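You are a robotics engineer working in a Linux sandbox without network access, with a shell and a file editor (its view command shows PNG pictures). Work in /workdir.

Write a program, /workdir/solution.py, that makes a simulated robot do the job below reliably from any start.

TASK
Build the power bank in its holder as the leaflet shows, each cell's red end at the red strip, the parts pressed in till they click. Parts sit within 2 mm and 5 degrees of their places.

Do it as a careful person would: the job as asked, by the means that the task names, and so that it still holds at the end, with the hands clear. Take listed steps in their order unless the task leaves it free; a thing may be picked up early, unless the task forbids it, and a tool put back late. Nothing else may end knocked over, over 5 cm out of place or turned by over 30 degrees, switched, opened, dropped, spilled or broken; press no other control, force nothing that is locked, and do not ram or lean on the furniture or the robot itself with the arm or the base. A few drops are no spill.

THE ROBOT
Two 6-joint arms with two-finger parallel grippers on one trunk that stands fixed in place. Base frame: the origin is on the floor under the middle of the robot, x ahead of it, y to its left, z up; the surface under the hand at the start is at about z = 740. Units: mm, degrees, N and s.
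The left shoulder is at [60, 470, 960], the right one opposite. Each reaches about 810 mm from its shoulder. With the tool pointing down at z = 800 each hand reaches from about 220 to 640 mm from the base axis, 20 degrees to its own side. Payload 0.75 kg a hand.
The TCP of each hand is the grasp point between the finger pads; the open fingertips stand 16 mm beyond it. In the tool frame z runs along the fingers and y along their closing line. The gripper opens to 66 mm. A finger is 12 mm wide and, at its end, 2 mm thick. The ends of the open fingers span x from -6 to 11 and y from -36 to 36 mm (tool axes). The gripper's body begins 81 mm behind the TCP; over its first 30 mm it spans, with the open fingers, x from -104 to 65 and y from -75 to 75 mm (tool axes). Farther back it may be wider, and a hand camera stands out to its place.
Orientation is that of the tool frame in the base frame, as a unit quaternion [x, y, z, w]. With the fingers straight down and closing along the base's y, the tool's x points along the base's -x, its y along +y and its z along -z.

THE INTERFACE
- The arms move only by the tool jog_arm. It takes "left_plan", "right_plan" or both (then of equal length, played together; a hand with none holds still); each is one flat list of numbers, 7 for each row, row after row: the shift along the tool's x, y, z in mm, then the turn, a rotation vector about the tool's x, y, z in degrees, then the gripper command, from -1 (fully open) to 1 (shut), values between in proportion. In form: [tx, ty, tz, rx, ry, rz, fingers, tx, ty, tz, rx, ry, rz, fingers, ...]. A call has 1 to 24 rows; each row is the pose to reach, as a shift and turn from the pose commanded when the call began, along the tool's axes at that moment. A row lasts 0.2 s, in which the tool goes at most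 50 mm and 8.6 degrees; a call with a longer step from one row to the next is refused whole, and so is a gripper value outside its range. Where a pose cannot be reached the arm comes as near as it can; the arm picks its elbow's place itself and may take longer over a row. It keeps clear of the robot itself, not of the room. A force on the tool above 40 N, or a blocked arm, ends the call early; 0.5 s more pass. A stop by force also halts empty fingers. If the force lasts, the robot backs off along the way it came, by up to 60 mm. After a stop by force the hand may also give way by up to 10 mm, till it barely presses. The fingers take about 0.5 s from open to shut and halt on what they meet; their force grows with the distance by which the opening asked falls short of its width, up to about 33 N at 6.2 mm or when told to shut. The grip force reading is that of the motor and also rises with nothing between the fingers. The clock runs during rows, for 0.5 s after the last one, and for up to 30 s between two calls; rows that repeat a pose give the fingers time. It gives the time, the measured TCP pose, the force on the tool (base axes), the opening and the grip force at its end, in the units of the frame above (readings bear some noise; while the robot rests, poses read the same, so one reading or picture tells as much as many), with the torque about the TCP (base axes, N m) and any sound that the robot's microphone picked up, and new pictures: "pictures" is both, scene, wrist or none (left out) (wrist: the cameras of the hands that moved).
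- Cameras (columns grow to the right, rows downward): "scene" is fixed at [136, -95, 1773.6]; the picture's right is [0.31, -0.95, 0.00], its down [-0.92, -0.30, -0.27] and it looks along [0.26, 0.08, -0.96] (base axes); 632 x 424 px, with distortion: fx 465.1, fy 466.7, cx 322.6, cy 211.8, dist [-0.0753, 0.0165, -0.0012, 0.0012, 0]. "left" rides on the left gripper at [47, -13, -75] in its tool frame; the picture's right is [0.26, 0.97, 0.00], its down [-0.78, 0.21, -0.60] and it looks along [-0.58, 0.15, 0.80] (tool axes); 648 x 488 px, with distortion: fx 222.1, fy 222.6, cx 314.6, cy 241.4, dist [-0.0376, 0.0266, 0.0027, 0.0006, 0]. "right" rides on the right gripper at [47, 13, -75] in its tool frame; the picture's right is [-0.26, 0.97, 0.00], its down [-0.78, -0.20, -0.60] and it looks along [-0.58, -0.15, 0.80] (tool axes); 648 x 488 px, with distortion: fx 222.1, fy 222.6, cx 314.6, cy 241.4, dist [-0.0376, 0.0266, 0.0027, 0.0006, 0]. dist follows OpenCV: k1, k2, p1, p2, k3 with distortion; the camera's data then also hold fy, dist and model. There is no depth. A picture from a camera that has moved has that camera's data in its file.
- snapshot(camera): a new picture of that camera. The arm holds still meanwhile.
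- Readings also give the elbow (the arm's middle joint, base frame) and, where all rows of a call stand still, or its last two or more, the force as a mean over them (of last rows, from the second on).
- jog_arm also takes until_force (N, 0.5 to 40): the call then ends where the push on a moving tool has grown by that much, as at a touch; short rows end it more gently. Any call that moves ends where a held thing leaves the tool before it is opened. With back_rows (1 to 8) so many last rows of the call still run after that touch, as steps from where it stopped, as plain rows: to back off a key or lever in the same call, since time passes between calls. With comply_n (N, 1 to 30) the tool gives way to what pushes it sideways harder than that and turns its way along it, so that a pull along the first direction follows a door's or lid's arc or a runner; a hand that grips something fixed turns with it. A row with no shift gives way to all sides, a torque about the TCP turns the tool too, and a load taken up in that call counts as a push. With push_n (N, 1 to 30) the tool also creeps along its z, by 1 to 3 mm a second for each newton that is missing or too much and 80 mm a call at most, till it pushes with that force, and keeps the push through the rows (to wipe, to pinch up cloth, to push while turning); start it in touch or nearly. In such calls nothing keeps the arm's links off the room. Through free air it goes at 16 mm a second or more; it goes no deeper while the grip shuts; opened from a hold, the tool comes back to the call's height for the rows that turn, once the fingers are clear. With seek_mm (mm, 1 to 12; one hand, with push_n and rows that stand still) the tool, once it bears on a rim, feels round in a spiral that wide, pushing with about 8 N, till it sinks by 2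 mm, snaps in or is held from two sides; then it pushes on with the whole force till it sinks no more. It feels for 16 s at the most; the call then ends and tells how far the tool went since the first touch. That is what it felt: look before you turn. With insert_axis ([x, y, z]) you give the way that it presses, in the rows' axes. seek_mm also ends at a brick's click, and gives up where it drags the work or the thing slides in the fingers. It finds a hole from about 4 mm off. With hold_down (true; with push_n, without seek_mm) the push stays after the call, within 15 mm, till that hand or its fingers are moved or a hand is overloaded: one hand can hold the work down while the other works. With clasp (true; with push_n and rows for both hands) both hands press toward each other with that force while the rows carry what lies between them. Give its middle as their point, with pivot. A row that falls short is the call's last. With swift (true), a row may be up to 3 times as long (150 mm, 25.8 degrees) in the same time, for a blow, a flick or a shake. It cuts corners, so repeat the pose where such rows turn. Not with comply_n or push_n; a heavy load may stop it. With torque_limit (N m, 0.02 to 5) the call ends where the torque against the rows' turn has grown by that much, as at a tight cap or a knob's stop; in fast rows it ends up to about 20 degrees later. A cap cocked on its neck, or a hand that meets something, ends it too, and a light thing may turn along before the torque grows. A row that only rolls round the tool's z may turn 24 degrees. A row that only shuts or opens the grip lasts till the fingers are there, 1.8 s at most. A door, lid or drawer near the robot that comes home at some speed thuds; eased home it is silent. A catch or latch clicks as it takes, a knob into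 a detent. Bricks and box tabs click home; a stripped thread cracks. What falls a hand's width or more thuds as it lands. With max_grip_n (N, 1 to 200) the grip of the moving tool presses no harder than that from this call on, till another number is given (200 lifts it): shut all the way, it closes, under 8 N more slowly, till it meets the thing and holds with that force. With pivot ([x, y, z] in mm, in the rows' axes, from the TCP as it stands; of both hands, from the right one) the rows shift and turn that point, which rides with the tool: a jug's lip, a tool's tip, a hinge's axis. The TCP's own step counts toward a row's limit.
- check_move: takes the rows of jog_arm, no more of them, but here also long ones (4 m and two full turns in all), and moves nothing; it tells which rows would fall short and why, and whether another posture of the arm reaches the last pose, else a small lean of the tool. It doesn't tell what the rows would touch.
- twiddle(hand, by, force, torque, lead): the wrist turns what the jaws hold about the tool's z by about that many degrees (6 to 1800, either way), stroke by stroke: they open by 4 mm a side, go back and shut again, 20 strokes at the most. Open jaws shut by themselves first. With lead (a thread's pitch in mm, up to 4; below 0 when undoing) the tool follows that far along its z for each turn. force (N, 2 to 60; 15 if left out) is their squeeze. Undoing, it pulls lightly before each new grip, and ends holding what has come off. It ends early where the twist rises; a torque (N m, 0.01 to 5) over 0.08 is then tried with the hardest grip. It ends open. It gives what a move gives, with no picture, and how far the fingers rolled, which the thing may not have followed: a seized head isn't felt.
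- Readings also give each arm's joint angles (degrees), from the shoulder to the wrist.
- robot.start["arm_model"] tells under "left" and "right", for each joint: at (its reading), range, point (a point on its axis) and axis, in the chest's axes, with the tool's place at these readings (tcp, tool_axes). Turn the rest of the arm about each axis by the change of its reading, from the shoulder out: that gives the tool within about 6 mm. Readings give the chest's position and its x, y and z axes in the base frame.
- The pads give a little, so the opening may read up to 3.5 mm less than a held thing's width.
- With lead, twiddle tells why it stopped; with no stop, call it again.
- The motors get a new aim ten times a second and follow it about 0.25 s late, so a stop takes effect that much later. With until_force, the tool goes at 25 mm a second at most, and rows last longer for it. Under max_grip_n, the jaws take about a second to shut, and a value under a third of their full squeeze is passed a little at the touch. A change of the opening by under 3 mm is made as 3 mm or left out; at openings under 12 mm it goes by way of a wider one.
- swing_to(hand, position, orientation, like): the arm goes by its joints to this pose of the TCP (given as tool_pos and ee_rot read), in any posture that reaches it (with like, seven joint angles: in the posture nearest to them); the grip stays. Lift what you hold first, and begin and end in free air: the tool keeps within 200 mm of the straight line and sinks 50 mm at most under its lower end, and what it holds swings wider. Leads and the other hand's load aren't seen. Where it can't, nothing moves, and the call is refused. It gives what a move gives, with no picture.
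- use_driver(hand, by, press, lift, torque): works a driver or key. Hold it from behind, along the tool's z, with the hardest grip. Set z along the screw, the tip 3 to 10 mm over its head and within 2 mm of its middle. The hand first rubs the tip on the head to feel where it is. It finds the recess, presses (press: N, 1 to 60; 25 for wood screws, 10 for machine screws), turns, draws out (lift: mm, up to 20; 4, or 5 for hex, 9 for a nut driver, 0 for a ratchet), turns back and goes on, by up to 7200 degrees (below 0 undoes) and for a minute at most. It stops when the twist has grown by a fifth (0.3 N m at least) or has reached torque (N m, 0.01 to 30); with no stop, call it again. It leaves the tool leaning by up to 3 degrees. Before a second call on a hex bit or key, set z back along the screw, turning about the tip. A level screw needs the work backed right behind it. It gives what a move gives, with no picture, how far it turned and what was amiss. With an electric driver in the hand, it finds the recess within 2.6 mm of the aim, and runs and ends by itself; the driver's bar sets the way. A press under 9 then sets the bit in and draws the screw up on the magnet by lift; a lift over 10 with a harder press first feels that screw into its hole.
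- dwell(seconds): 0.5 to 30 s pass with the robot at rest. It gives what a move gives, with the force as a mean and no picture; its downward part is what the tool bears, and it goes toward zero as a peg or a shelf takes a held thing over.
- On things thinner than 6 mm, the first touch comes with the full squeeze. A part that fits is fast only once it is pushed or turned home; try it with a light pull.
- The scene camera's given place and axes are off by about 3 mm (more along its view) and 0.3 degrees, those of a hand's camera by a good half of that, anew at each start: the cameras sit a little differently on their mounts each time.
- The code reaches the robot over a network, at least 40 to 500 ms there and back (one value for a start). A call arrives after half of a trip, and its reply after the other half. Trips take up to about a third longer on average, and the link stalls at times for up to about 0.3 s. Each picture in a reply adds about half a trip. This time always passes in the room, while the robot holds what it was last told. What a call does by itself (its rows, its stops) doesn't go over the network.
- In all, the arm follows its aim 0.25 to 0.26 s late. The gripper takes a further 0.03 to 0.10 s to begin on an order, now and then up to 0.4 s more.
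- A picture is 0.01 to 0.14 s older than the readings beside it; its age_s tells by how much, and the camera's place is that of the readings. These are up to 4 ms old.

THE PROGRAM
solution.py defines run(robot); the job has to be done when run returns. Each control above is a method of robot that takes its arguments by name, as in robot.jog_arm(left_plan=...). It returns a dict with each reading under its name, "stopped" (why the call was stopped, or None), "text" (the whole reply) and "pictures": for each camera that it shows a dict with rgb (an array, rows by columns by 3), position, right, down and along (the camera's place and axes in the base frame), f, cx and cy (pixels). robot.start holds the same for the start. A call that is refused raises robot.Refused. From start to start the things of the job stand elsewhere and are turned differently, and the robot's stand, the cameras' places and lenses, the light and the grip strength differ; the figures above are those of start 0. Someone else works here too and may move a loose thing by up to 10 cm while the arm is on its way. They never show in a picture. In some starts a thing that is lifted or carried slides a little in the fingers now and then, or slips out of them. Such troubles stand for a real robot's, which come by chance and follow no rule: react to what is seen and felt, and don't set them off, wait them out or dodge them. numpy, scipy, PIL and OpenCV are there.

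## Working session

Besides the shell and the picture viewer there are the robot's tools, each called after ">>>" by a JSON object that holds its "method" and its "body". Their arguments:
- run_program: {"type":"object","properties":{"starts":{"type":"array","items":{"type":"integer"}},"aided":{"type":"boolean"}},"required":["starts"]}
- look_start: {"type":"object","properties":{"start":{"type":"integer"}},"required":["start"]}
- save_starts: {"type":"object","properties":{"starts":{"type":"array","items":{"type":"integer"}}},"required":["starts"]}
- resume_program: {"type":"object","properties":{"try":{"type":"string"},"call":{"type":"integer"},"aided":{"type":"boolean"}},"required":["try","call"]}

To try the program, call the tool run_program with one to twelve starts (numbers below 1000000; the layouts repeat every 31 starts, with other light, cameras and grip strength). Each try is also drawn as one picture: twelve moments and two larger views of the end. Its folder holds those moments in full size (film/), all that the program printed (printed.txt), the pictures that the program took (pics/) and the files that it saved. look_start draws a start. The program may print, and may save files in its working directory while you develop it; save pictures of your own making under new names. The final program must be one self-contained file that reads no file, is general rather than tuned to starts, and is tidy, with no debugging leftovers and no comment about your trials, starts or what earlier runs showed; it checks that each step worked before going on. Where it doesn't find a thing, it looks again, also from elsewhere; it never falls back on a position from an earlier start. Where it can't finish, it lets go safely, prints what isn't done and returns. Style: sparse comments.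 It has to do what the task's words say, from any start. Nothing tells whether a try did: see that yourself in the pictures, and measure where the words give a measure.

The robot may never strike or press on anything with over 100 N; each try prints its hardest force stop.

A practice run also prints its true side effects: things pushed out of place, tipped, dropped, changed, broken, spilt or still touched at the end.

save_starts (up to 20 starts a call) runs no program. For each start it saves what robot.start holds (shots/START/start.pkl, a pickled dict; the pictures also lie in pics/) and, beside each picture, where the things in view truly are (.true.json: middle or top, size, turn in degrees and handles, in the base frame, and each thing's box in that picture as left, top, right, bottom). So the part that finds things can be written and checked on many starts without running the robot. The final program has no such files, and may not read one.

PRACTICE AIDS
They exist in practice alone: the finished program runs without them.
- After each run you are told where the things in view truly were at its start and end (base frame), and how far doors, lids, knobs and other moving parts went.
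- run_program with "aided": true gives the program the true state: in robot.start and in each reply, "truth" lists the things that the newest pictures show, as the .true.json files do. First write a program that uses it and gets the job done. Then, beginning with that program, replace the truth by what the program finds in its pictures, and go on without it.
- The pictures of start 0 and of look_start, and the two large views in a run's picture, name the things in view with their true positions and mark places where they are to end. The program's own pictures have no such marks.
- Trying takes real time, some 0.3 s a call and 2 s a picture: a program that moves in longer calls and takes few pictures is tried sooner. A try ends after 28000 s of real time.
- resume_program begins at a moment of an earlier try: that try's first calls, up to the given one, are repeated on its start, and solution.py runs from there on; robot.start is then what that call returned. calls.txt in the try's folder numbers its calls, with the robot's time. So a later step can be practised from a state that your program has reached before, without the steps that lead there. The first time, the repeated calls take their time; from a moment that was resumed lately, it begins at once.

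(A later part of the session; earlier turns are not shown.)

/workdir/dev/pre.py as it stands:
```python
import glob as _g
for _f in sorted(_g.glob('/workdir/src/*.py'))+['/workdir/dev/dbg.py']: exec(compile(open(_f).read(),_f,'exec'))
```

>>> {"method": "run_program", "body": {"starts": [272,253,273,254,297,303], "aided": true}}

```text
start 272: the program ran to its end; ended at 1586 s after 621 calls; force stops 0; side effects: none; picture: runs/089_start272/film.png
truly, at the start (base frame, mm): red contact strip middle [628.0, 300.0, 754.0], turned -90.0 degrees; white contact strip middle [582.0, 300.0, 754.0], turned -90.0 degrees; protection board middle [606.0, -150.0, 754.0], turned -105.0 degrees; round cell middle [320.0, 462.0, 749.0], turned -46.0 degrees; round cell middle [333.0, 264.0, 749.0], turned -167.0 degrees; round cell middle [417.0, 156.0, 749.0], turned 68.0 degrees; round cell middle [503.0, 354.0, 755.0], turned -90.0 degrees; round cell middle [503.0, 300.0, 755.0], turned -90.0 degrees; round cell middle [503.0, 246.0, 755.0], turned 90.0 degrees; charger board middle [558.0, -223.0, 759.0], turned -109.0 degrees; charge gauge middle [408.0, -209.0, 751.0], turned 165.0 degrees; power button middle [343.0, -99.0, 744.0], turned -41.0 degrees; torch module middle [499.0, -232.0, 751.0], turned 165.0 degrees; upper shell middle [402.0, 65.0, 767.0], turned -90.0 degrees; thumb nut middle [450.0, 445.0, 758.0], turned -90.0 degrees; rubber cushion middle [498.0, 445.0, 755.0], turned -90.0 degrees
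truly, at the end (base frame, mm): upper shell middle [535.0, 65.0, 773.0], turned -90.0 degrees; thumb nut middle [450.0, 495.0, 758.0], turned -90.0 degrees; thumb nut middle [450.0, 445.0, 758.0], turned -90.0 degrees; thumb nut middle [450.0, 545.0, 758.0], turned -90.0 degrees; rubber cushion middle [498.0, 495.0, 755.0], turned -90.0 degrees; rubber cushion middle [498.0, 445.0, 755.0], turned -90.0 degrees; thumb nut middle [450.0, 595.0, 758.0], turned -90.0 degrees; rubber cushion middle [498.0, 545.0, 755.0], turned -90.0 degrees; stop peg middle [542.0, 495.0, 760.0], turned -90.0 degrees; stop peg middle [542.0, 445.0, 760.0], turned -90.0 degrees; stop peg middle [542.0, 545.0, 760.0], turned -90.0 degrees; rubber cushion middle [498.0, 595.0, 755.0], turned -90.0 degrees; parts board middle [540.0, 520.0, 748.0], turned -90.0 degrees; stop peg middle [542.0, 595.0, 760.0], turned -90.0 degrees; cross bar middle [585.0, 520.0, 759.0], turned 0.0 degrees; parts board middle [510.0, 300.0, 746.0], turned -91.0 degrees
167 SET DOWN
167 FETCH True
535 SHOVE True [ 28. -10.  -4.]
The power bank is built.
steps ch91 to138 ga202 bu246 gu282 re326 wh365 ce399 ce428 ce464 ce495 ce524 ce576 li617 | clicks 11 calls 621 cpu 131

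start 253: the program ran to its end; ended at 1536 s after 660 calls; force stops 3, the hardest at 43 N; side effects: none; picture: runs/089_start253/film.png
truly, at the start (base frame, mm): red contact strip middle [573.0, 317.0, 754.0], turned -89.0 degrees; white contact strip middle [527.0, 316.0, 754.0], turned -89.0 degrees; protection board middle [504.0, -122.0, 754.0], turned -86.0 degrees; round cell middle [315.0, 386.0, 755.0], turned 179.0 degrees; round cell middle [350.0, 314.0, 755.0], turned 91.0 degrees; round cell middle [408.0, 205.0, 752.0], turned -9.0 degrees; round cell middle [447.0, 370.0, 755.0], turned -89.0 degrees; round cell middle [448.0, 316.0, 755.0], turned -89.0 degrees; round cell middle [449.0, 262.0, 755.0], turned 91.0 degrees; charger board middle [483.0, -207.0, 759.0], turned -89.0 degrees; charge gauge middle [357.0, -254.0, 751.0], turned -84.0 degrees; power button middle [379.0, 144.0, 744.0], turned -172.0 degrees; torch module middle [570.0, -53.0, 745.0], turned 115.0 degrees; upper shell middle [299.0, 108.0, 767.0], turned -95.0 degrees; parts board middle [435.0, -163.0, 747.0], turned -86.0 degrees; lower shell middle [485.0, 65.0, 762.0], turned -90.0 degrees
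truly, at the end (base frame, mm): upper shell middle [485.0, 65.0, 773.0], turned -90.0 degrees; thumb nut middle [400.0, 495.0, 758.0], turned -90.0 degrees; thumb nut middle [400.0, 445.0, 758.0], turned -90.0 degrees; thumb nut middle [400.0, 545.0, 758.0], turned -90.0 degrees; rubber cushion middle [448.0, 495.0, 755.0], turned -90.0 degrees; rubber cushion middle [448.0, 445.0, 755.0], turned -90.0 degrees; stop peg middle [492.0, 495.0, 760.0], turned -90.0 degrees; stop peg middle [492.0, 445.0, 760.0], turned -90.0 degrees; rubber cushion middle [448.0, 545.0, 755.0], turned -90.0 degrees; stop peg middle [492.0, 545.0, 760.0], turned -90.0 degrees; thumb nut middle [400.0, 595.0, 758.0], turned -90.0 degrees; parts board middle [490.0, 520.0, 748.0], turned -90.0 degrees; rubber cushion middle [448.0, 595.0, 755.0], turned -90.0 degrees; cross bar middle [535.0, 520.0, 759.0], turned 0.0 degrees; stop peg middle [492.0, 595.0, 760.0], turned -90.0 degrees; parts board middle [455.0, 315.0, 746.0], turned -89.0 degrees
150 LOOKED OVER 1 0
268 SETBACK in seat the button does not go in
490 SETBACK in pick stopped in row 6 (left hand): the held thing left the tool; the commanded pose is now the measured one
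The power bank is built.
steps ch75 to132 ga196 bu305 gu343 re379 wh410 ce446 ce480 ce525 ce559 ce587 ce620 li656 | clicks 11 calls 660 cpu 114

start 273: the program ran to its end; ended at 1817 s after 693 calls; force stops 2, the hardest at 43 N; side effects: none; picture: runs/089_start273/film.png
truly, at the start (base frame, mm): red contact strip middle [628.0, 350.0, 754.0], turned -90.0 degrees; white contact strip middle [582.0, 350.0, 754.0], turned -90.0 degrees; protection board middle [585.0, -98.0, 754.0], turned -92.0 degrees; round cell middle [326.0, 438.0, 749.0], turned -23.0 degrees; round cell middle [364.0, 358.0, 755.0], turned -120.0 degrees; round cell middle [330.0, 268.0, 752.0], turned 108.0 degrees; round cell middle [513.0, 446.0, 753.0], turned -124.0 degrees; round cell middle [503.0, 350.0, 755.0], turned -90.0 degrees; round cell middle [373.0, 187.0, 749.0], turned -135.0 degrees; charger board middle [555.0, -180.0, 759.0], turned -96.0 degrees; charge gauge middle [629.0, 98.0, 745.0], turned 36.0 degrees; power button middle [552.0, -71.0, 750.0], turned 177.0 degrees; torch module middle [437.0, -8.0, 745.0], turned 179.0 degrees; upper shell middle [357.0, 80.0, 767.0], turned -80.0 degrees; thumb nut middle [450.0, 495.0, 758.0], turned -90.0 degrees; parts board middle [510.0, 350.0, 746.0], turned -90.0 degrees
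truly, at the end (base frame, mm): upper shell middle [535.0, 115.0, 773.0], turned -90.0 degrees; thumb nut middle [450.0, 495.0, 758.0], turned -90.0 degrees; rubber cushion middle [498.0, 495.0, 755.0], turned -90.0 degrees; rubber cushion middle [498.0, 545.0, 755.0], turned -90.0 degrees; stop peg middle [542.0, 495.0, 760.0], turned -90.0 degrees; stop peg middle [542.0, 545.0, 760.0], turned -90.0 degrees; rubber cushion middle [498.0, 595.0, 755.0], turned -90.0 degrees; stop peg middle [542.0, 595.0, 760.0], turned -90.0 degrees; parts board middle [510.0, 350.0, 746.0], turned -90.0 degrees; parts board middle [540.0, 570.0, 748.0], turned -90.0 degrees; rubber cushion middle [498.0, 645.0, 755.0], turned -90.0 degrees; cross bar middle [585.0, 570.0, 759.0], turned 0.0 degrees; stop peg middle [542.0, 645.0, 760.0], turned -90.0 degrees; cross bar middle [629.0, 570.0, 759.0], turned 0.0 degrees; clamp base middle [525.0, 795.0, 770.0], turned -90.0 degrees; parts board middle [511.0, -131.0, 747.0], turned -92.0 degrees
119 LOOKED OVER 1 0
288 SETBACK in seat the button does not go in
The power bank is built.
steps ch102 to168 ga215 bu322 gu372 re410 wh447 ce489 ce523 ce555 ce586 ce622 ce649 li689 | clicks 11 calls 693 cpu 114

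start 254: the program ran to its end; ended at 1694 s after 771 calls; force stops 1, the hardest at 40 N; side effects: none; picture: runs/089_start254/film.png
truly, at the start (base frame, mm): red contact strip middle [648.0, 206.0, 754.0], turned -86.0 degrees; white contact strip middle [602.0, 203.0, 754.0], turned -86.0 degrees; protection board middle [611.0, -220.0, 754.0], turned -84.0 degrees; round cell middle [414.0, 305.0, 749.0], turned 101.0 degrees; round cell middle [335.0, 213.0, 749.0], turned 5.0 degrees; round cell middle [413.0, 151.0, 757.0], turned -136.0 degrees; round cell middle [520.0, 253.0, 755.0], turned -86.0 degrees; round cell middle [523.0, 199.0, 755.0], turned -86.0 degrees; round cell middle [559.0, 113.0, 755.0], turned -176.0 degrees; charger board middle [592.0, -306.0, 759.0], turned -88.0 degrees; charge gauge middle [458.0, 20.0, 745.0], turned 123.0 degrees; power button middle [599.0, -340.0, 750.0], turned 76.0 degrees; torch module middle [457.0, -202.0, 751.0], turned 28.0 degrees; upper shell middle [353.0, -16.0, 767.0], turned -87.0 degrees; parts board middle [353.0, -16.0, 756.0], turned -85.0 degrees; parts board middle [530.0, 199.0, 746.0], turned -86.0 degrees
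truly, at the end (base frame, mm): upper shell middle [535.0, -35.0, 773.0], turned -90.0 degrees; thumb nut middle [450.0, 495.0, 758.0], turned -90.0 degrees; rubber cushion middle [498.0, 495.0, 755.0], turned -90.0 degrees; stop peg middle [542.0, 495.0, 760.0], turned -90.0 degrees; stop peg middle [542.0, 445.0, 760.0], turned -90.0 degrees; parts board middle [540.0, 420.0, 748.0], turned -90.0 degrees; cross bar middle [585.0, 420.0, 759.0], turned 0.0 degrees; clamp base middle [525.0, 645.0, 770.0], turned -90.0 degrees; cross bar middle [629.0, 420.0, 759.0], turned 0.0 degrees; parts board middle [543.0, -262.0, 747.0], turned -84.0 degrees; parts board middle [526.0, 199.0, 746.0], turned -86.0 degrees; gold phone middle [415.0, 822.0, 758.0], turned 2.0 degrees
46 SETBACK in check_grip the charger is not in the fingers as it should be
257 SETBACK in seat the button does not go in
264 SET DOWN
The power bank is built.
steps ch93 to121 ga177 bu299 gu335 re412 wh477 ce532 ce582 ce630 ce663 ce696 ce726 li767 | clicks 11 calls 771 cpu 117

start 297: the program ran to its end; ended at 2088 s after 797 calls; force stops 0; side effects: none; picture: runs/089_start297/film.png
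truly, at the start (base frame, mm): red contact strip middle [638.0, 94.0, 754.0], turned -90.0 degrees; white contact strip middle [592.0, 95.0, 754.0], turned -90.0 degrees; protection board middle [655.0, -312.0, 754.0], turned -81.0 degrees; round cell middle [320.0, 115.0, 749.0], turned 60.0 degrees; round cell middle [321.0, 66.0, 749.0], turned 133.0 degrees; round cell middle [326.0, -8.0, 749.0], turned -88.0 degrees; round cell middle [510.0, 209.0, 749.0], turned -94.0 degrees; round cell middle [454.0, 107.0, 755.0], turned 17.0 degrees; round cell middle [447.0, 38.0, 755.0], turned -178.0 degrees; charger board middle [641.0, -398.0, 759.0], turned -85.0 degrees; charge gauge middle [572.0, -5.0, 748.0], turned -29.0 degrees; power button middle [395.0, -323.0, 744.0], turned 109.0 degrees; torch module middle [627.0, -89.0, 745.0], turned -177.0 degrees; upper shell middle [388.0, -146.0, 767.0], turned -71.0 degrees; thumb nut middle [450.0, 245.0, 758.0], turned -90.0 degrees; parts board middle [520.0, 95.0, 746.0], turned -90.0 degrees
truly, at the end (base frame, mm): upper shell middle [535.0, -135.0, 773.0], turned -90.0 degrees; thumb nut middle [450.0, 394.0, 758.0], turned -90.0 degrees; thumb nut middle [450.0, 345.0, 758.0], turned -90.0 degrees; rubber cushion middle [498.0, 395.0, 755.0], turned -90.0 degrees; stop peg middle [542.0, 395.0, 760.0], turned -90.0 degrees; rubber cushion middle [498.0, 344.0, 755.0], turned -90.0 degrees; clamp base middle [525.0, 545.0, 770.0], turned -90.0 degrees; thumb nut middle [450.0, 295.0, 758.0], turned -90.0 degrees; stop peg middle [542.0, 345.0, 760.0], turned -90.0 degrees; rubber cushion middle [498.0, 294.0, 755.0], turned -90.0 degrees; stop peg middle [542.0, 294.0, 760.0], turned -90.0 degrees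; thumb nut middle [450.0, 245.0, 758.0], turned -90.0 degrees; parts board middle [540.0, 320.0, 748.0], turned -90.0 degrees; parts board middle [590.0, -358.0, 747.0], turned -81.0 degrees; cross bar middle [585.0, 320.0, 759.0], turned 0.0 degrees; rubber cushion middle [498.0, 244.0, 755.0], turned -90.0 degrees
78 SETBACK in pick the torch is not where it was
90 SETBACK in pick the torch is not where it was
174 SET DOWN
174 FETCH True
295 SETBACK in seat the button does not go in
The power bank is built.
steps ch71 to143 ga220 bu344 gu378 re435 wh489 ce537 ce566 ce615 ce662 ce694 ce752 li793 | clicks 11 calls 797 cpu 138

start 303: the program ran to its end; ended at 1202 s after 463 calls; force stops 0; side effects: none; picture: runs/089_start303/film.png
truly, at the start (base frame, mm): red contact strip middle [628.0, 300.0, 754.0], turned -90.0 degrees; white contact strip middle [582.0, 300.0, 754.0], turned -90.0 degrees; protection board middle [606.0, -150.0, 754.0], turned -105.0 degrees; round cell middle [320.0, 462.0, 749.0], turned -46.0 degrees; round cell middle [333.0, 264.0, 749.0], turned -167.0 degrees; round cell middle [417.0, 156.0, 749.0], turned 68.0 degrees; round cell middle [503.0, 354.0, 755.0], turned -90.0 degrees; round cell middle [503.0, 300.0, 755.0], turned -90.0 degrees; round cell middle [503.0, 246.0, 755.0], turned 90.0 degrees; charger board middle [558.0, -223.0, 759.0], turned -109.0 degrees; charge gauge middle [408.0, -209.0, 751.0], turned 165.0 degrees; power button middle [343.0, -99.0, 744.0], turned -41.0 degrees; torch module middle [499.0, -232.0, 751.0], turned 165.0 degrees; upper shell middle [402.0, 65.0, 767.0], turned -90.0 degrees; parts board middle [527.0, -165.0, 747.0], turned -105.0 degrees;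 lower shell middle [535.0, 65.0, 762.0], turned -90.0 degrees
truly, at the end (base frame, mm): red contact strip middle [628.0, 300.0, 754.0], turned -90.0 degrees; white contact strip middle [582.0, 300.0, 754.0], turned -90.0 degrees; protection board middle [535.0, 16.0, 767.0], turned 0.0 degrees; round cell middle [320.0, 462.0, 749.0], turned -46.0 degrees; round cell middle [333.0, 264.0, 749.0], turned -167.0 degrees; round cell middle [417.0, 156.0, 749.0], turned 68.0 degrees; round cell middle [503.0, 354.0, 755.0], turned -90.0 degrees; round cell middle [503.0, 300.0, 755.0], turned -90.0 degrees; round cell middle [503.0, 246.0, 755.0], turned 90.0 degrees; charger board middle [535.0, -7.0, 762.0], turned -90.0 degrees; charge gauge middle [535.0, 1.0, 769.0], turned 91.0 degrees; power button middle [510.0, 0.0, 768.0], turned -82.0 degrees; torch module middle [561.0, -11.0, 767.0], turned 90.0 degrees; upper shell middle [402.0, 65.0, 767.0], turned -90.0 degrees; thumb nut middle [450.0, 495.0, 758.0], turned -90.0 degrees; thumb nut middle [450.0, 445.0, 758.0], turned -90.0 degrees
150 SET DOWN
150 FETCH True
358 SETBACK in seat the guard does not go in
406  in place gauge False 0.84 true [535   1 769] t0 y91 761-778
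422 LOOKED OVER 2 0
443 FETCH False
443 SHOVE False [0. 0. 0.]
453 FETCH False
453 SHOVE False [0. 0. 0.]
459 FETCH False
459 SHOVE False [0. 0. 0.]
Stopped, since there is no way to take the gauge to its place.
Not put in: gauge, red strip, white strip, cell, cell, cell, cell, cell, cell, lid.
steps ch76 to120 ga207 bu249 gu401 | clicks 3 calls 463 cpu 120
```

```bash
cd /workdir; ls runs | tail -7; awk '$1>=245 && $1<=463' runs/089_start303/trace.txt | cut -c1-190 | head -220
```

```text
088_start241
089_start253
089_start254
089_start272
089_start273
089_start297
089_start303
245  load True 1 [-0.2 -0.7 -1.4] [3.2, 4.7, 9.7] 
249 DONE button
251  look [ 0.64 -0.13 -0.76] 121
251 EXAMINE guard True [ 605.5 -153.4  753.8] z[0. 0. 1.] h74 true [ 606 -150  754] t0 y-105 746-763
251 PLAN guard pick:r/40@-23 seat:r/40@-23
252  refit [0.3 0.1 0. ] [ 0. -0. -0.] sc 0.33 sh 0.50 [ 605.8 -153.3  753.8] z[-0. -0.  1.] h74 true [ 606 -150  754] t0 y-105 746-763
253  refit [-0.5 -0.  -0.1] [-0.  0.  0.] sc 0.38 sh 0.56 [ 605.3 -153.4  753.7] z[0. 0. 1.] h74 true [ 606 -150  754] t0 y-105 746-763
260  hold d [-0. -0. -0.] [ 0.  -0.   0.3] sh 0.48 op 1.4 true [ 604 -151  785] t0 y-105 777-794
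260  picked
260 PLAN guard seat:r/40@-24
263  hold d [-0.   0.1  0. ] [ 0.5 -0.1 -0.1] sh 0.62 op 1.4 true [534  15 797] t1 y180 788-805
263  bearing True [1.  0.6 0.3] sh 0.75 rel [-0.4 -0.4 29.5] [0.2 0.9 0.1] sh 0.60 true [534  15 797] t1 y180 788-805
265  bearing True [-1.7 -2.2  2.6] sh 0.84 
266  hold d [-1.3 -0.  -0.2] [-0.2  1.8  0.1] sh 0.69 op 1.4 true [534  16 797] t0 y180 788-806
268  bearing True [-0.4  0.5  0.2] sh 0.83 rel [-0.8  0.7 16.6] [ 0.1  0.2 -0.1] sh 0.68 true [535  16 784] t1 y180 774-793
273  bearing True [ 0.4 -0.3  0.3] sh 0.84 rel [ 0.4 -0.1 10.9] [-0.5  0.1 -0. ] sh 0.69 true [536  16 778] t1 y-180 769-787
276  load False 1 [0.3 0.9 0.2] [-6.3, -11.6, 9.5] 
278  bearing True [-0.3 -0.1 -0.2] sh 0.79 rel [3.5 4.4 9.6] [ 1.  -1.2  0.3] sh 0.69 true [539  20 776] t1 y-180 767-785
278  touch [3.5 4.4 9.6] ends [3.5 4.2 9. ] [ 3.5  4.6 10.2] true [539  20 776] t1 y-180 767-785
280  hold d [-0.3 -0.1  0.8] [-0.2  0.5 -0.1] sh 0.65 op 1.4 true [536  17 782] t0 y-180 773-790
282  bearing True [0.6 0.5 0.1] sh 0.83 rel [-1.9 -0.4 11.6] [-1.   0.3 -0.3] sh 0.67 true [533  15 778] t1 y180 769-788
287  bearing True [-0.1  0.1 -0.3] sh 0.83 rel [ 0.5  0.7 10.5] [-0.1 -0.   0.8] sh 0.67 true [535  16 777] t1 y-179 768-786
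290  load False 1 [-1.6 -1.2 -8.1] [-5.6, -10.8, 5.0] 
292  bearing True [-0.3 -0.4  0.4] sh 0.79 rel [ 2.9 -0.1  4.5] [ 0.1 -7.7 -0.1] sh 0.66 true [537  15 771] t8 y180 758-784
292  touch [ 2.9 -0.1  4.5] ends [ 3.2 -0.   0.4] [ 2.7 -0.1  8.5] true [537  15 771] t8 y180 758-784
294  hold d [-0.7 -0.2  1.3] [0.9 1.7 0.4] sh 0.70 op 1.4 true [536  15 790] t8 y-180 777-802
296  bearing True [ 0.   0.1 -0.3] sh 0.83 rel [ 1.   0.  17.8] [0.4 0.  0.2] sh 0.69 true [536  15 785] t1 y-180 776-794
301  bearing True [-0.2 -0.1 -0.3] sh 0.82 rel [ 0.5  0.6 12.7] [-0.   0.3 -0.1] sh 0.67 true [536  16 779] t1 y180 770-789
304  load False 1 [-1.2 -0.9 -6.3] [-7.6, -12.0, 6.2] 
306  bearing True [-0.1 -0.   0.3] sh 0.84 rel [4.  0.4 4.4] [ 0.5 -7.8  0.2] sh 0.66 true [538  16 771] t8 y-180 758-784
306  touch [4.  0.4 4.4] ends [4.2 0.3 0.3] [3.7 0.5 8.5] true [538  16 771] t8 y-180 758-784
308  hold d [-0.3 -0.1  1.1] [0.2 1.6 0.4] sh 0.71 op 1.4 true [539  18 794] t9 y180 782-807
310  bearing True [ 0.4 -0.2 -0. ] sh 0.75 rel [-8.5 -4.7 20. ] [ 4.5 -0.2  2.3] sh 0.78 true [527   9 786] t1 y-178 777-795
315  bearing True [ 0.5  1.  -0.3] sh 0.83 rel [-19.6  -6.9   9.2] [1.8 0.2 4.6] sh 0.72 true [515   7 776] t2 y-175 767-785
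321  load False 1 [ 0.5  0.5 -0.3] [-11.3, -13.6, 11.2] 
323  bearing True [-1.2 -0.5  0.3] sh 0.77 rel [-13.6 -20.7   9.4] [ 0.6 -0.9  1. ] sh 0.51 true [522  -7 777] t9 y-179 768-785
323  touch [-13.6 -20.7   9.4] ends [-13.5 -21.2   9. ] [-13.6 -20.2   9.9] true [522  -7 777] t9 y-179 768-785
325  hold d [2.2 0.  0.1] [-0.1  0.6  0. ] sh 0.62 op 1.4 true [523  -8 792] t8 y-179 784-801
327  bearing True [ 0.3  0.  -0.2] sh 0.76 rel [-18.4 -23.8  11. ] [-0.7  1.2  2.7] sh 0.63 true [517  -9 778] t9 y-177 769-788
332  bearing True [ 0.  -0.3 -0.2] sh 0.77 rel [-15.9 -22.    9.1] [-0.1  0.1  2.9] sh 0.56 true [520  -8 776] t8 y-177 767-785
338  load False 1 [ 0.4  0.5 -0. ] [-9.5, -13.4, 9.8] 
340  bearing True [-0.1  0.4  0.4] sh 0.78 rel [-14.1 -20.7   9.3] [ 0.3 -0.4  2. ] sh 0.48 true [521  -7 776] t9 y-178 768-785
340  touch [-14.1 -20.7   9.3] ends [-14.1 -21.7   9.1] [-14.1 -19.7   9.5] true [521  -7 776] t9 y-178 768-785
342  hold d [ 1.5  0.  -0.4] [-0.6  0.3 -0. ] sh 0.65 op 1.4 true [523  -7 796] t8 y-178 787-804
344  bearing True [-0.1  0.   0. ] sh 0.72 rel [-16.3 -22.6  16.5] [-0.4  0.8  2.7] sh 0.69 true [519  -8 783] t8 y-177 774-793
349  bearing True [ 0.   0.1 -0.2] sh 0.78 rel [-14.  -22.    9.3] [0.  0.2 2.3] sh 0.59 true [522  -8 776] t7 y-178 767-785
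355  load False 1 [ 0.7  1.  -0.2] [-10.8, -13.7, 10.7] 
357  bearing True [ 0.1 -0.1  0.4] sh 0.78 rel [-12.5 -21.    9.3] [ 0.6 -0.   1.7] sh 0.55 true [523  -7 776] t8 y-178 768-785
357  touch [-12.5 -21.    9.3] ends [-12.4 -21.9   9.3] [-12.5 -20.1   9.3] true [523  -7 776] t8 y-178 768-785
358 SETBACK in seat the guard does not go in
362 PLAN guard pass:r/22@-24 seat:l/40@23
366  refit [-1.3 -2.8  0.3] [ 0. -0.  0.] sc 0.70 sh 0.51 [430.2 -77.7 858.3] z[-0.  0.  1.] h150 true [431 -75 859] t7 y-29 850-868
367  refit [-0.2  0.1 -0.1] [ 0.  0. -0.] sc 0.74 sh 0.53 [429.9 -77.6 858.2] z[-0.  0.  1.] h150 true [431 -75 859] t7 y-29 850-868
377  hold d [ 0.   0.1 -0. ] [0.1 0.  0.1] sh 0.65 op 1.4 true [432 -78 867] t2 y-29 858-876
377  picked
377 PLAN guard seat:l/40@23
378  hold d [-0. -0.  0.] [-0.3  0.  -0.3] sh 0.63 op 1.4 true [536  17 801] t1 y1 792-810
378  bearing True [0.9 0.7 0.3] sh 0.89 rel [ 1.2  1.4 32.2] [-1.3  0.2  0.6] sh 0.65 true [536  17 801] t1 y1 792-810
379  bearing True [-0.7  0.5  0.6] sh 0.76 
380  hold d [ 0.4 -0.1 -0.7] [ 0.   0.9 -0.1] sh 0.74 op 1.4 true [537  17 801] t1 y1 792-810
382  bearing True [0.  0.3 0.4] sh 0.86 rel [-0.2 -0.4 16.2] [-0.6 -0.  -0.1] sh 0.66 true [535  15 783] t0 y0 775-792
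387  bearing True [ 0.  -0.3  0.1] sh 0.83 rel [-1.  -0.2  9.6] [-0.2  0.3 -0.2] sh 0.64 true [534  15 777] t1 y0 768-785
391  load False 1 [ 0.1  0.  -1.8] [-1.0, 1.6, 7.4] 
393  bearing True [-0.1  0.4  0.1] sh 0.84 rel [ 0.2 -0.2 -0.1] [-0.   0.2 -0. ] sh 0.70 true [536  15 767] t1 y0 758-775
393  touch [ 0.2 -0.2  0. ] ends [ 0.2 -0.2 -0.1] [ 0.2 -0.2  0.1] true [536  15 767] t1 y0 758-775
395  load False 1 [ 0. -0.  0.] [-2.3, 3.5, 12.4] 
401  look [-0.07 -0.57 -0.82] 133
401  in place guard True 0.67 true [536  16 767] t0 y0 758-775
401 DONE guard
406  look [ 0.22 -0.05 -0.97] 127
406  in place gauge False 0.84 true [535   1 769] t0 y91 761-778
407  look [ 0.37 -0.03 -0.93] 188
408  look [ 0.06 -0.33 -0.94] 190
408 STOCK short 1.08 [ 526 -168  748] | long  1.03 [511 297 746] | lid 1.01 [402  63 765] | cell 1.23 [504 298 754] | cell 1.23 [505 244 755] | cell 1.14 [505 351 754] | cell 1.01 [321 462 7
412  look [ 0.21 -0.06 -0.98] 126
412  in place button True 0.84 true [510   1 769] t0 y-82 761-778
414  bearing True [0.3 0.6 0.6] sh 0.85 
420  load True 1 [-0.4 -1.5 -4.1] [-7.7, -9.1, 9.4] 
422  pressed home button True
422 LOOKED OVER 2 0
424  look [ 0.14 -0.31 -0.94] 226
425  look [ 0.04  0.01 -1.  ] 228
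426  look [ 0.04  0.03 -1.  ] 233
427  look [ 0.05  0.02 -1.  ] 228
429  look [ 0.32  0.19 -0.93] 229
430  look [ 0.08 -0.04 -1.  ] 227
431  look [-0.04 -0.09 -0.99] 232
432  look [ 0.    0.05 -1.  ] 228
432 STOCK short 1.15 [ 526 -167  748] | long  1.16 [513 298 746] | lid 1.21 [403  64 764] | cell 1.20 [505 298 754] | cell 1.24 [506 243 754] | cell 1.13 [506 352 754] | cell 1.04 [322 462 7
433  look [ 0.35  0.11 -0.93] 160
434  look [ 0.79  0.16 -0.59] 151
435  look [ 0.35  0.13 -0.93] 150
436  look [ 0.14  0.54 -0.83] 151
437  look [ 0.48  0.19 -0.86] 148
437 EXAMINE gauge True [ 726.  -116.2  746.9] z[-0.98 -0.08 -0.18] h-85 true [535   1 769] t0 y91 761-778
438  look [ 0.36  0.12 -0.93] 157
439  look [ 0.8   0.16 -0.58] 150
441  look [ 0.13  0.55 -0.82] 152
442  look [ 0.35  0.12 -0.93] 149
443  look [ 0.42  0.07 -0.91] 146
443 EXAMINE gauge True [ 724.5 -116.2  745.4] z[-1.   -0.07 -0.  ] h-86 true [535   1 769] t0 y91 761-778
443 PLAN gauge None
443 FETCH False
443 SHOVE False [0. 0. 0.]
444  look [ 0.36  0.11 -0.93] 156
445  look [ 0.8   0.17 -0.58] 150
447  look [ 0.17  0.51 -0.85] 150
450  look [ 0.39  0.43 -0.81] 151
453  look [ 0.4   0.05 -0.91] 153
453 EXAMINE gauge True [ 726.3 -116.1  746.9] z[-0.98 -0.08 -0.18] h-85 true [535   1 769] t0 y91 761-778
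453 PLAN gauge None
453 FETCH False
453 SHOVE False [0. 0. 0.]
454  look [ 0.38  0.13 -0.91] 151
455  look [ 0.79  0.16 -0.6 ] 150
457  look [ 0.13  0.56 -0.82] 152
458  look [ 0.48  0.19 -0.86] 149
459  look [ 0.36  0.12 -0.93] 149
459 EXAMINE gauge True [ 726.1 -116.2  746.9] z[-0.98 -0.08 -0.18] h-85 true [535   1 769] t0 y91 761-778
459 PLAN gauge None
459 FETCH False
459 SHOVE False [0. 0. 0.]
```

View /workdir/runs/089_start303/film.png

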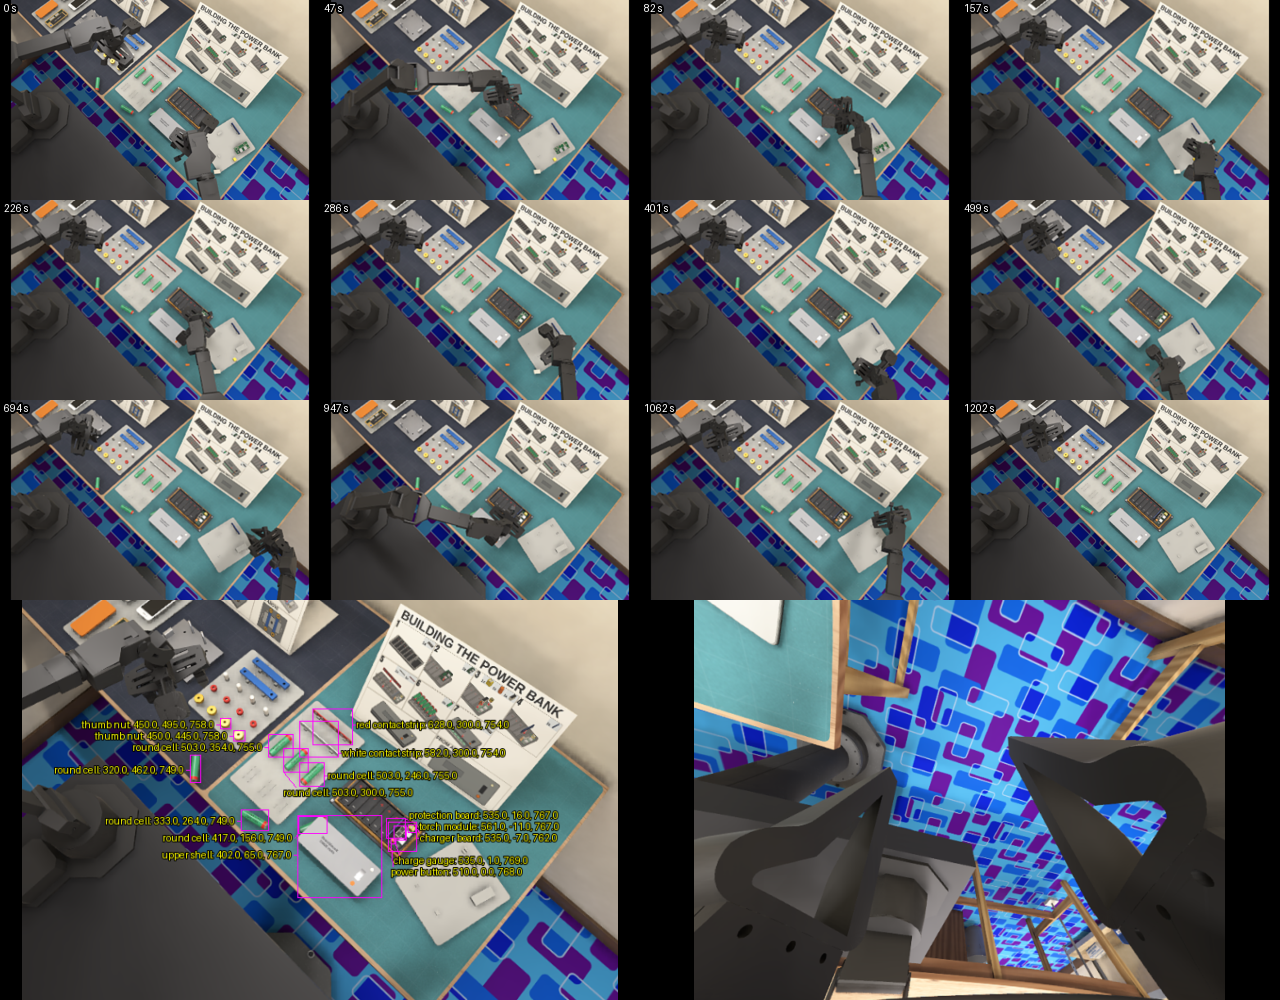

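```bash
cd /workdir && cat /tmp/l.py; python /tmp/l.py 089_start303 right 262-322 | cut -c1-220
```

```text
exec(open('/workdir/dev/pre.py').read())
# l.py run side a-b ...
D=load(sys.argv[1]); s=sys.argv[2]
for rng in sys.argv[3:]:
    a,b=map(int,rng.split('-'))
    for c in range(a,b+1):
        n,k,r=D['log'][c-D['base']]
        if s+'_tool_pos' not in r: continue
        A=bench_at(D,c).arms[s=='right']
        print(c,n[:4],len(k.get(s+'_plan',[]))//7,A.tip.round(1),turn_of(A.tool@inv(pose(rotation=DOWN))).round(1),'F',r[s+'_wrist_force'],'op',r[s+'_opening'],r[s+'_grip_force'],r.get('heard') or '',(r['stopped'] or '')[:40])
    print()
262 jog_ 24 [528.7 -33.2 844.8] [-27.  -22.2 117.9] F [-9.1, -10.7, 1.4] op 1.4 32.8  
263 jog_ 14 [511.3  13.4 801.2] [-60.    0.8 169.3] F [-10.4, -18.7, 2.2] op 1.4 32.9  
264 jog_ 0 [511.3  13.4 801.2] [-60.    0.8 169.3] F [-7.6, -12.7, 2.4] op 1.4 32.6  
265 jog_ 0 [511.3  13.4 801.2] [-60.    0.8 169.3] F [-7.2, -13.5, 2.6] op 1.4 33.4  
267 jog_ 6 [512.   14.1 788.6] [-58.7   0.6 169.9] F [-11.1, -17.6, 3.2] op 1.4 32.9  
269 jog_ 5 [511.5  15.2 784.1] [-58.7   0.5 170. ] F [0.7, 0.7, 3.7] op 1.4 33.5  
270 jog_ 3 [511.3  14.6 780.9] [  58.8   -0.4 -170.1] F [5.3, 9.7, -3.4] op 1.4 33.5  
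271 jog_ 3 [512.1  14.3 782.5] [-59.1   0.5 169.7] F [-3.3, -5.5, -1.6] op 1.4 32.8  
274 jog_ 11 [515.5  17.2 780.8] [-60.7  -1.3 168.9] F [-5.9, -7.2, 7.5] op 1.4 33.6  
275 jog_ 3 [515.7  18.  780.9] [-61.1  -1.3 169. ] F [-6.3, -11.6, 9.5] op 1.4 32.9  
276 jog_ 2 [515.8  18.1 781. ] [-61.   -1.2 168.9] F [-8.1, -13.1, 7.5] op 1.4 32.4  
279 jog_ 8 [512.9  15.4 786. ] [-59.6   0.3 169.9] F [-1.2, 2.3, -6.2] op 1.4 32.8  
281 jog_ 4 [509.7  13.4 783.6] [-57.4   0.7 170.2] F [4.8, 9.7, -5.5] op 1.4 33.0  
283 jog_ 4 [511.4  13.6 780.1] [-58.2   0.1 170.1] F [7.2, 12.7, -4.5] op 1.4 33.4  
284 jog_ 3 [511.3  13.4 779.2] [-57.7  -0.5 169.9] F [3.9, 6.4, -4.5] op 1.4 33.2  
285 jog_ 3 [512.9  14.3 782.5] [  58.8    0.8 -170. ] F [12.2, 19.5, -5.9] op 1.4 32.9  
288 jog_ 11 [515.3  15.5 779.3] [-59.6  -1.6 169.1] F [-4.2, -8.0, 7.2] op 1.4 33.3  
289 jog_ 3 [513.8  13.6 771.1] [-58.7  -0.9 169.1] F [-5.6, -10.8, 5.0] op 1.4 32.8  
290 jog_ 2 [513.6  14.3 771.2] [-58.7  -1.  169.3] F [-7.7, -10.6, 2.0] op 1.4 33.3  
293 jog_ 11 [511.9  12.9 790.7] [-58.4  -0.1 170. ] F [5.2, 8.4, -5.9] op 1.4 33.4  
295 jog_ 5 [513.1  13.7 789.1] [-44.9   0.8 174.1] F [-8.8, -11.0, 2.3] op 1.4 32.7  
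297 jog_ 6 [513.9  14.1 783.3] [-45.2   0.8 173.9] F [-14.1, -20.6, 2.4] op 1.4 32.9  
298 jog_ 3 [512.9  13.3 783.9] [-44.9   1.4 173.8] F [1.8, 2.6, -2.5] op 1.4 33.1  
299 jog_ 3 [512.9  14.7 783.9] [-44.9   0.8 174. ] F [13.9, 21.1, -3.5] op 1.4 33.1  
302 jog_ 12 [515.3  15.1 776.8] [-46.5   0.2 173.7] F [-2.5, -5.1, 5.7] op 1.4 33.4  
303 jog_ 3 [514.1  13.9 770.6] [-46.1   0.9 173.6] F [-7.6, -12.0, 6.2] op 1.4 33.2  
304 jog_ 2 [514.   14.1 770.6] [-46.    0.8 173.6] F [-2.2, -2.0, 2.7] op 1.4 33.2  
307 jog_ 11 [514.6  16.2 794.4] [-46.4   0.  173.3] F [6.1, 11.5, -5.1] op 1.4 33.4  
309 jog_ 5 [502.9   7.1 790.5] [  32.1   -0.8 -175.3] F [14.7, 21.3, -3.8] op 1.4 32.3  
311 jog_ 8 [491.1   3.5 780.3] [  31.    -6.9 -173. ] F [9.2, 13.6, 0.6] op 1.4 32.9  
312 jog_ 3 [491.4   3.5 780.3] [  31.4   -6.9 -173.4] F [11.8, 21.3, 0.5] op 1.4 33.1  
313 jog_ 3 [491.5   3.2 780.3] [  31.5   -7.1 -173. ] F [12.1, 21.4, -0.6] op 1.4 33.0  
316 jog_ 11 [497.6  -9.6 789.8] [  31.4  -10.6 -174.8] F [0.7, 1.4, 1.7] op 1.4 32.9 pop, pop 
317 jog_ 3 [496.7 -11.5 782.9] [  31.3  -11.1 -175.3] F [-12.6, -19.4, 2.0] op 1.4 33.0  
318 jog_ 3 [496.2  -9.9 782.7] [  31.   -10.6 -174.8] F [-8.8, -12.3, 0.7] op 1.4 33.2  
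319 jog_ 23 [498.3  -7.7 779.6] [  32.1   -9.9 -174.5] F [0.9, 2.5, 9.0] op 1.4 33.4  
320 jog_ 3 [498.4  -7.8 779.5] [  32.4  -10.3 -174.8] F [-11.3, -13.6, 11.2] op 1.4 33.4  
321 jog_ 2 [498.8  -7.2 779.3] [  32.3  -10.2 -174.8] F [8.2, 13.5, 7.2] op 1.4 32.7  
```

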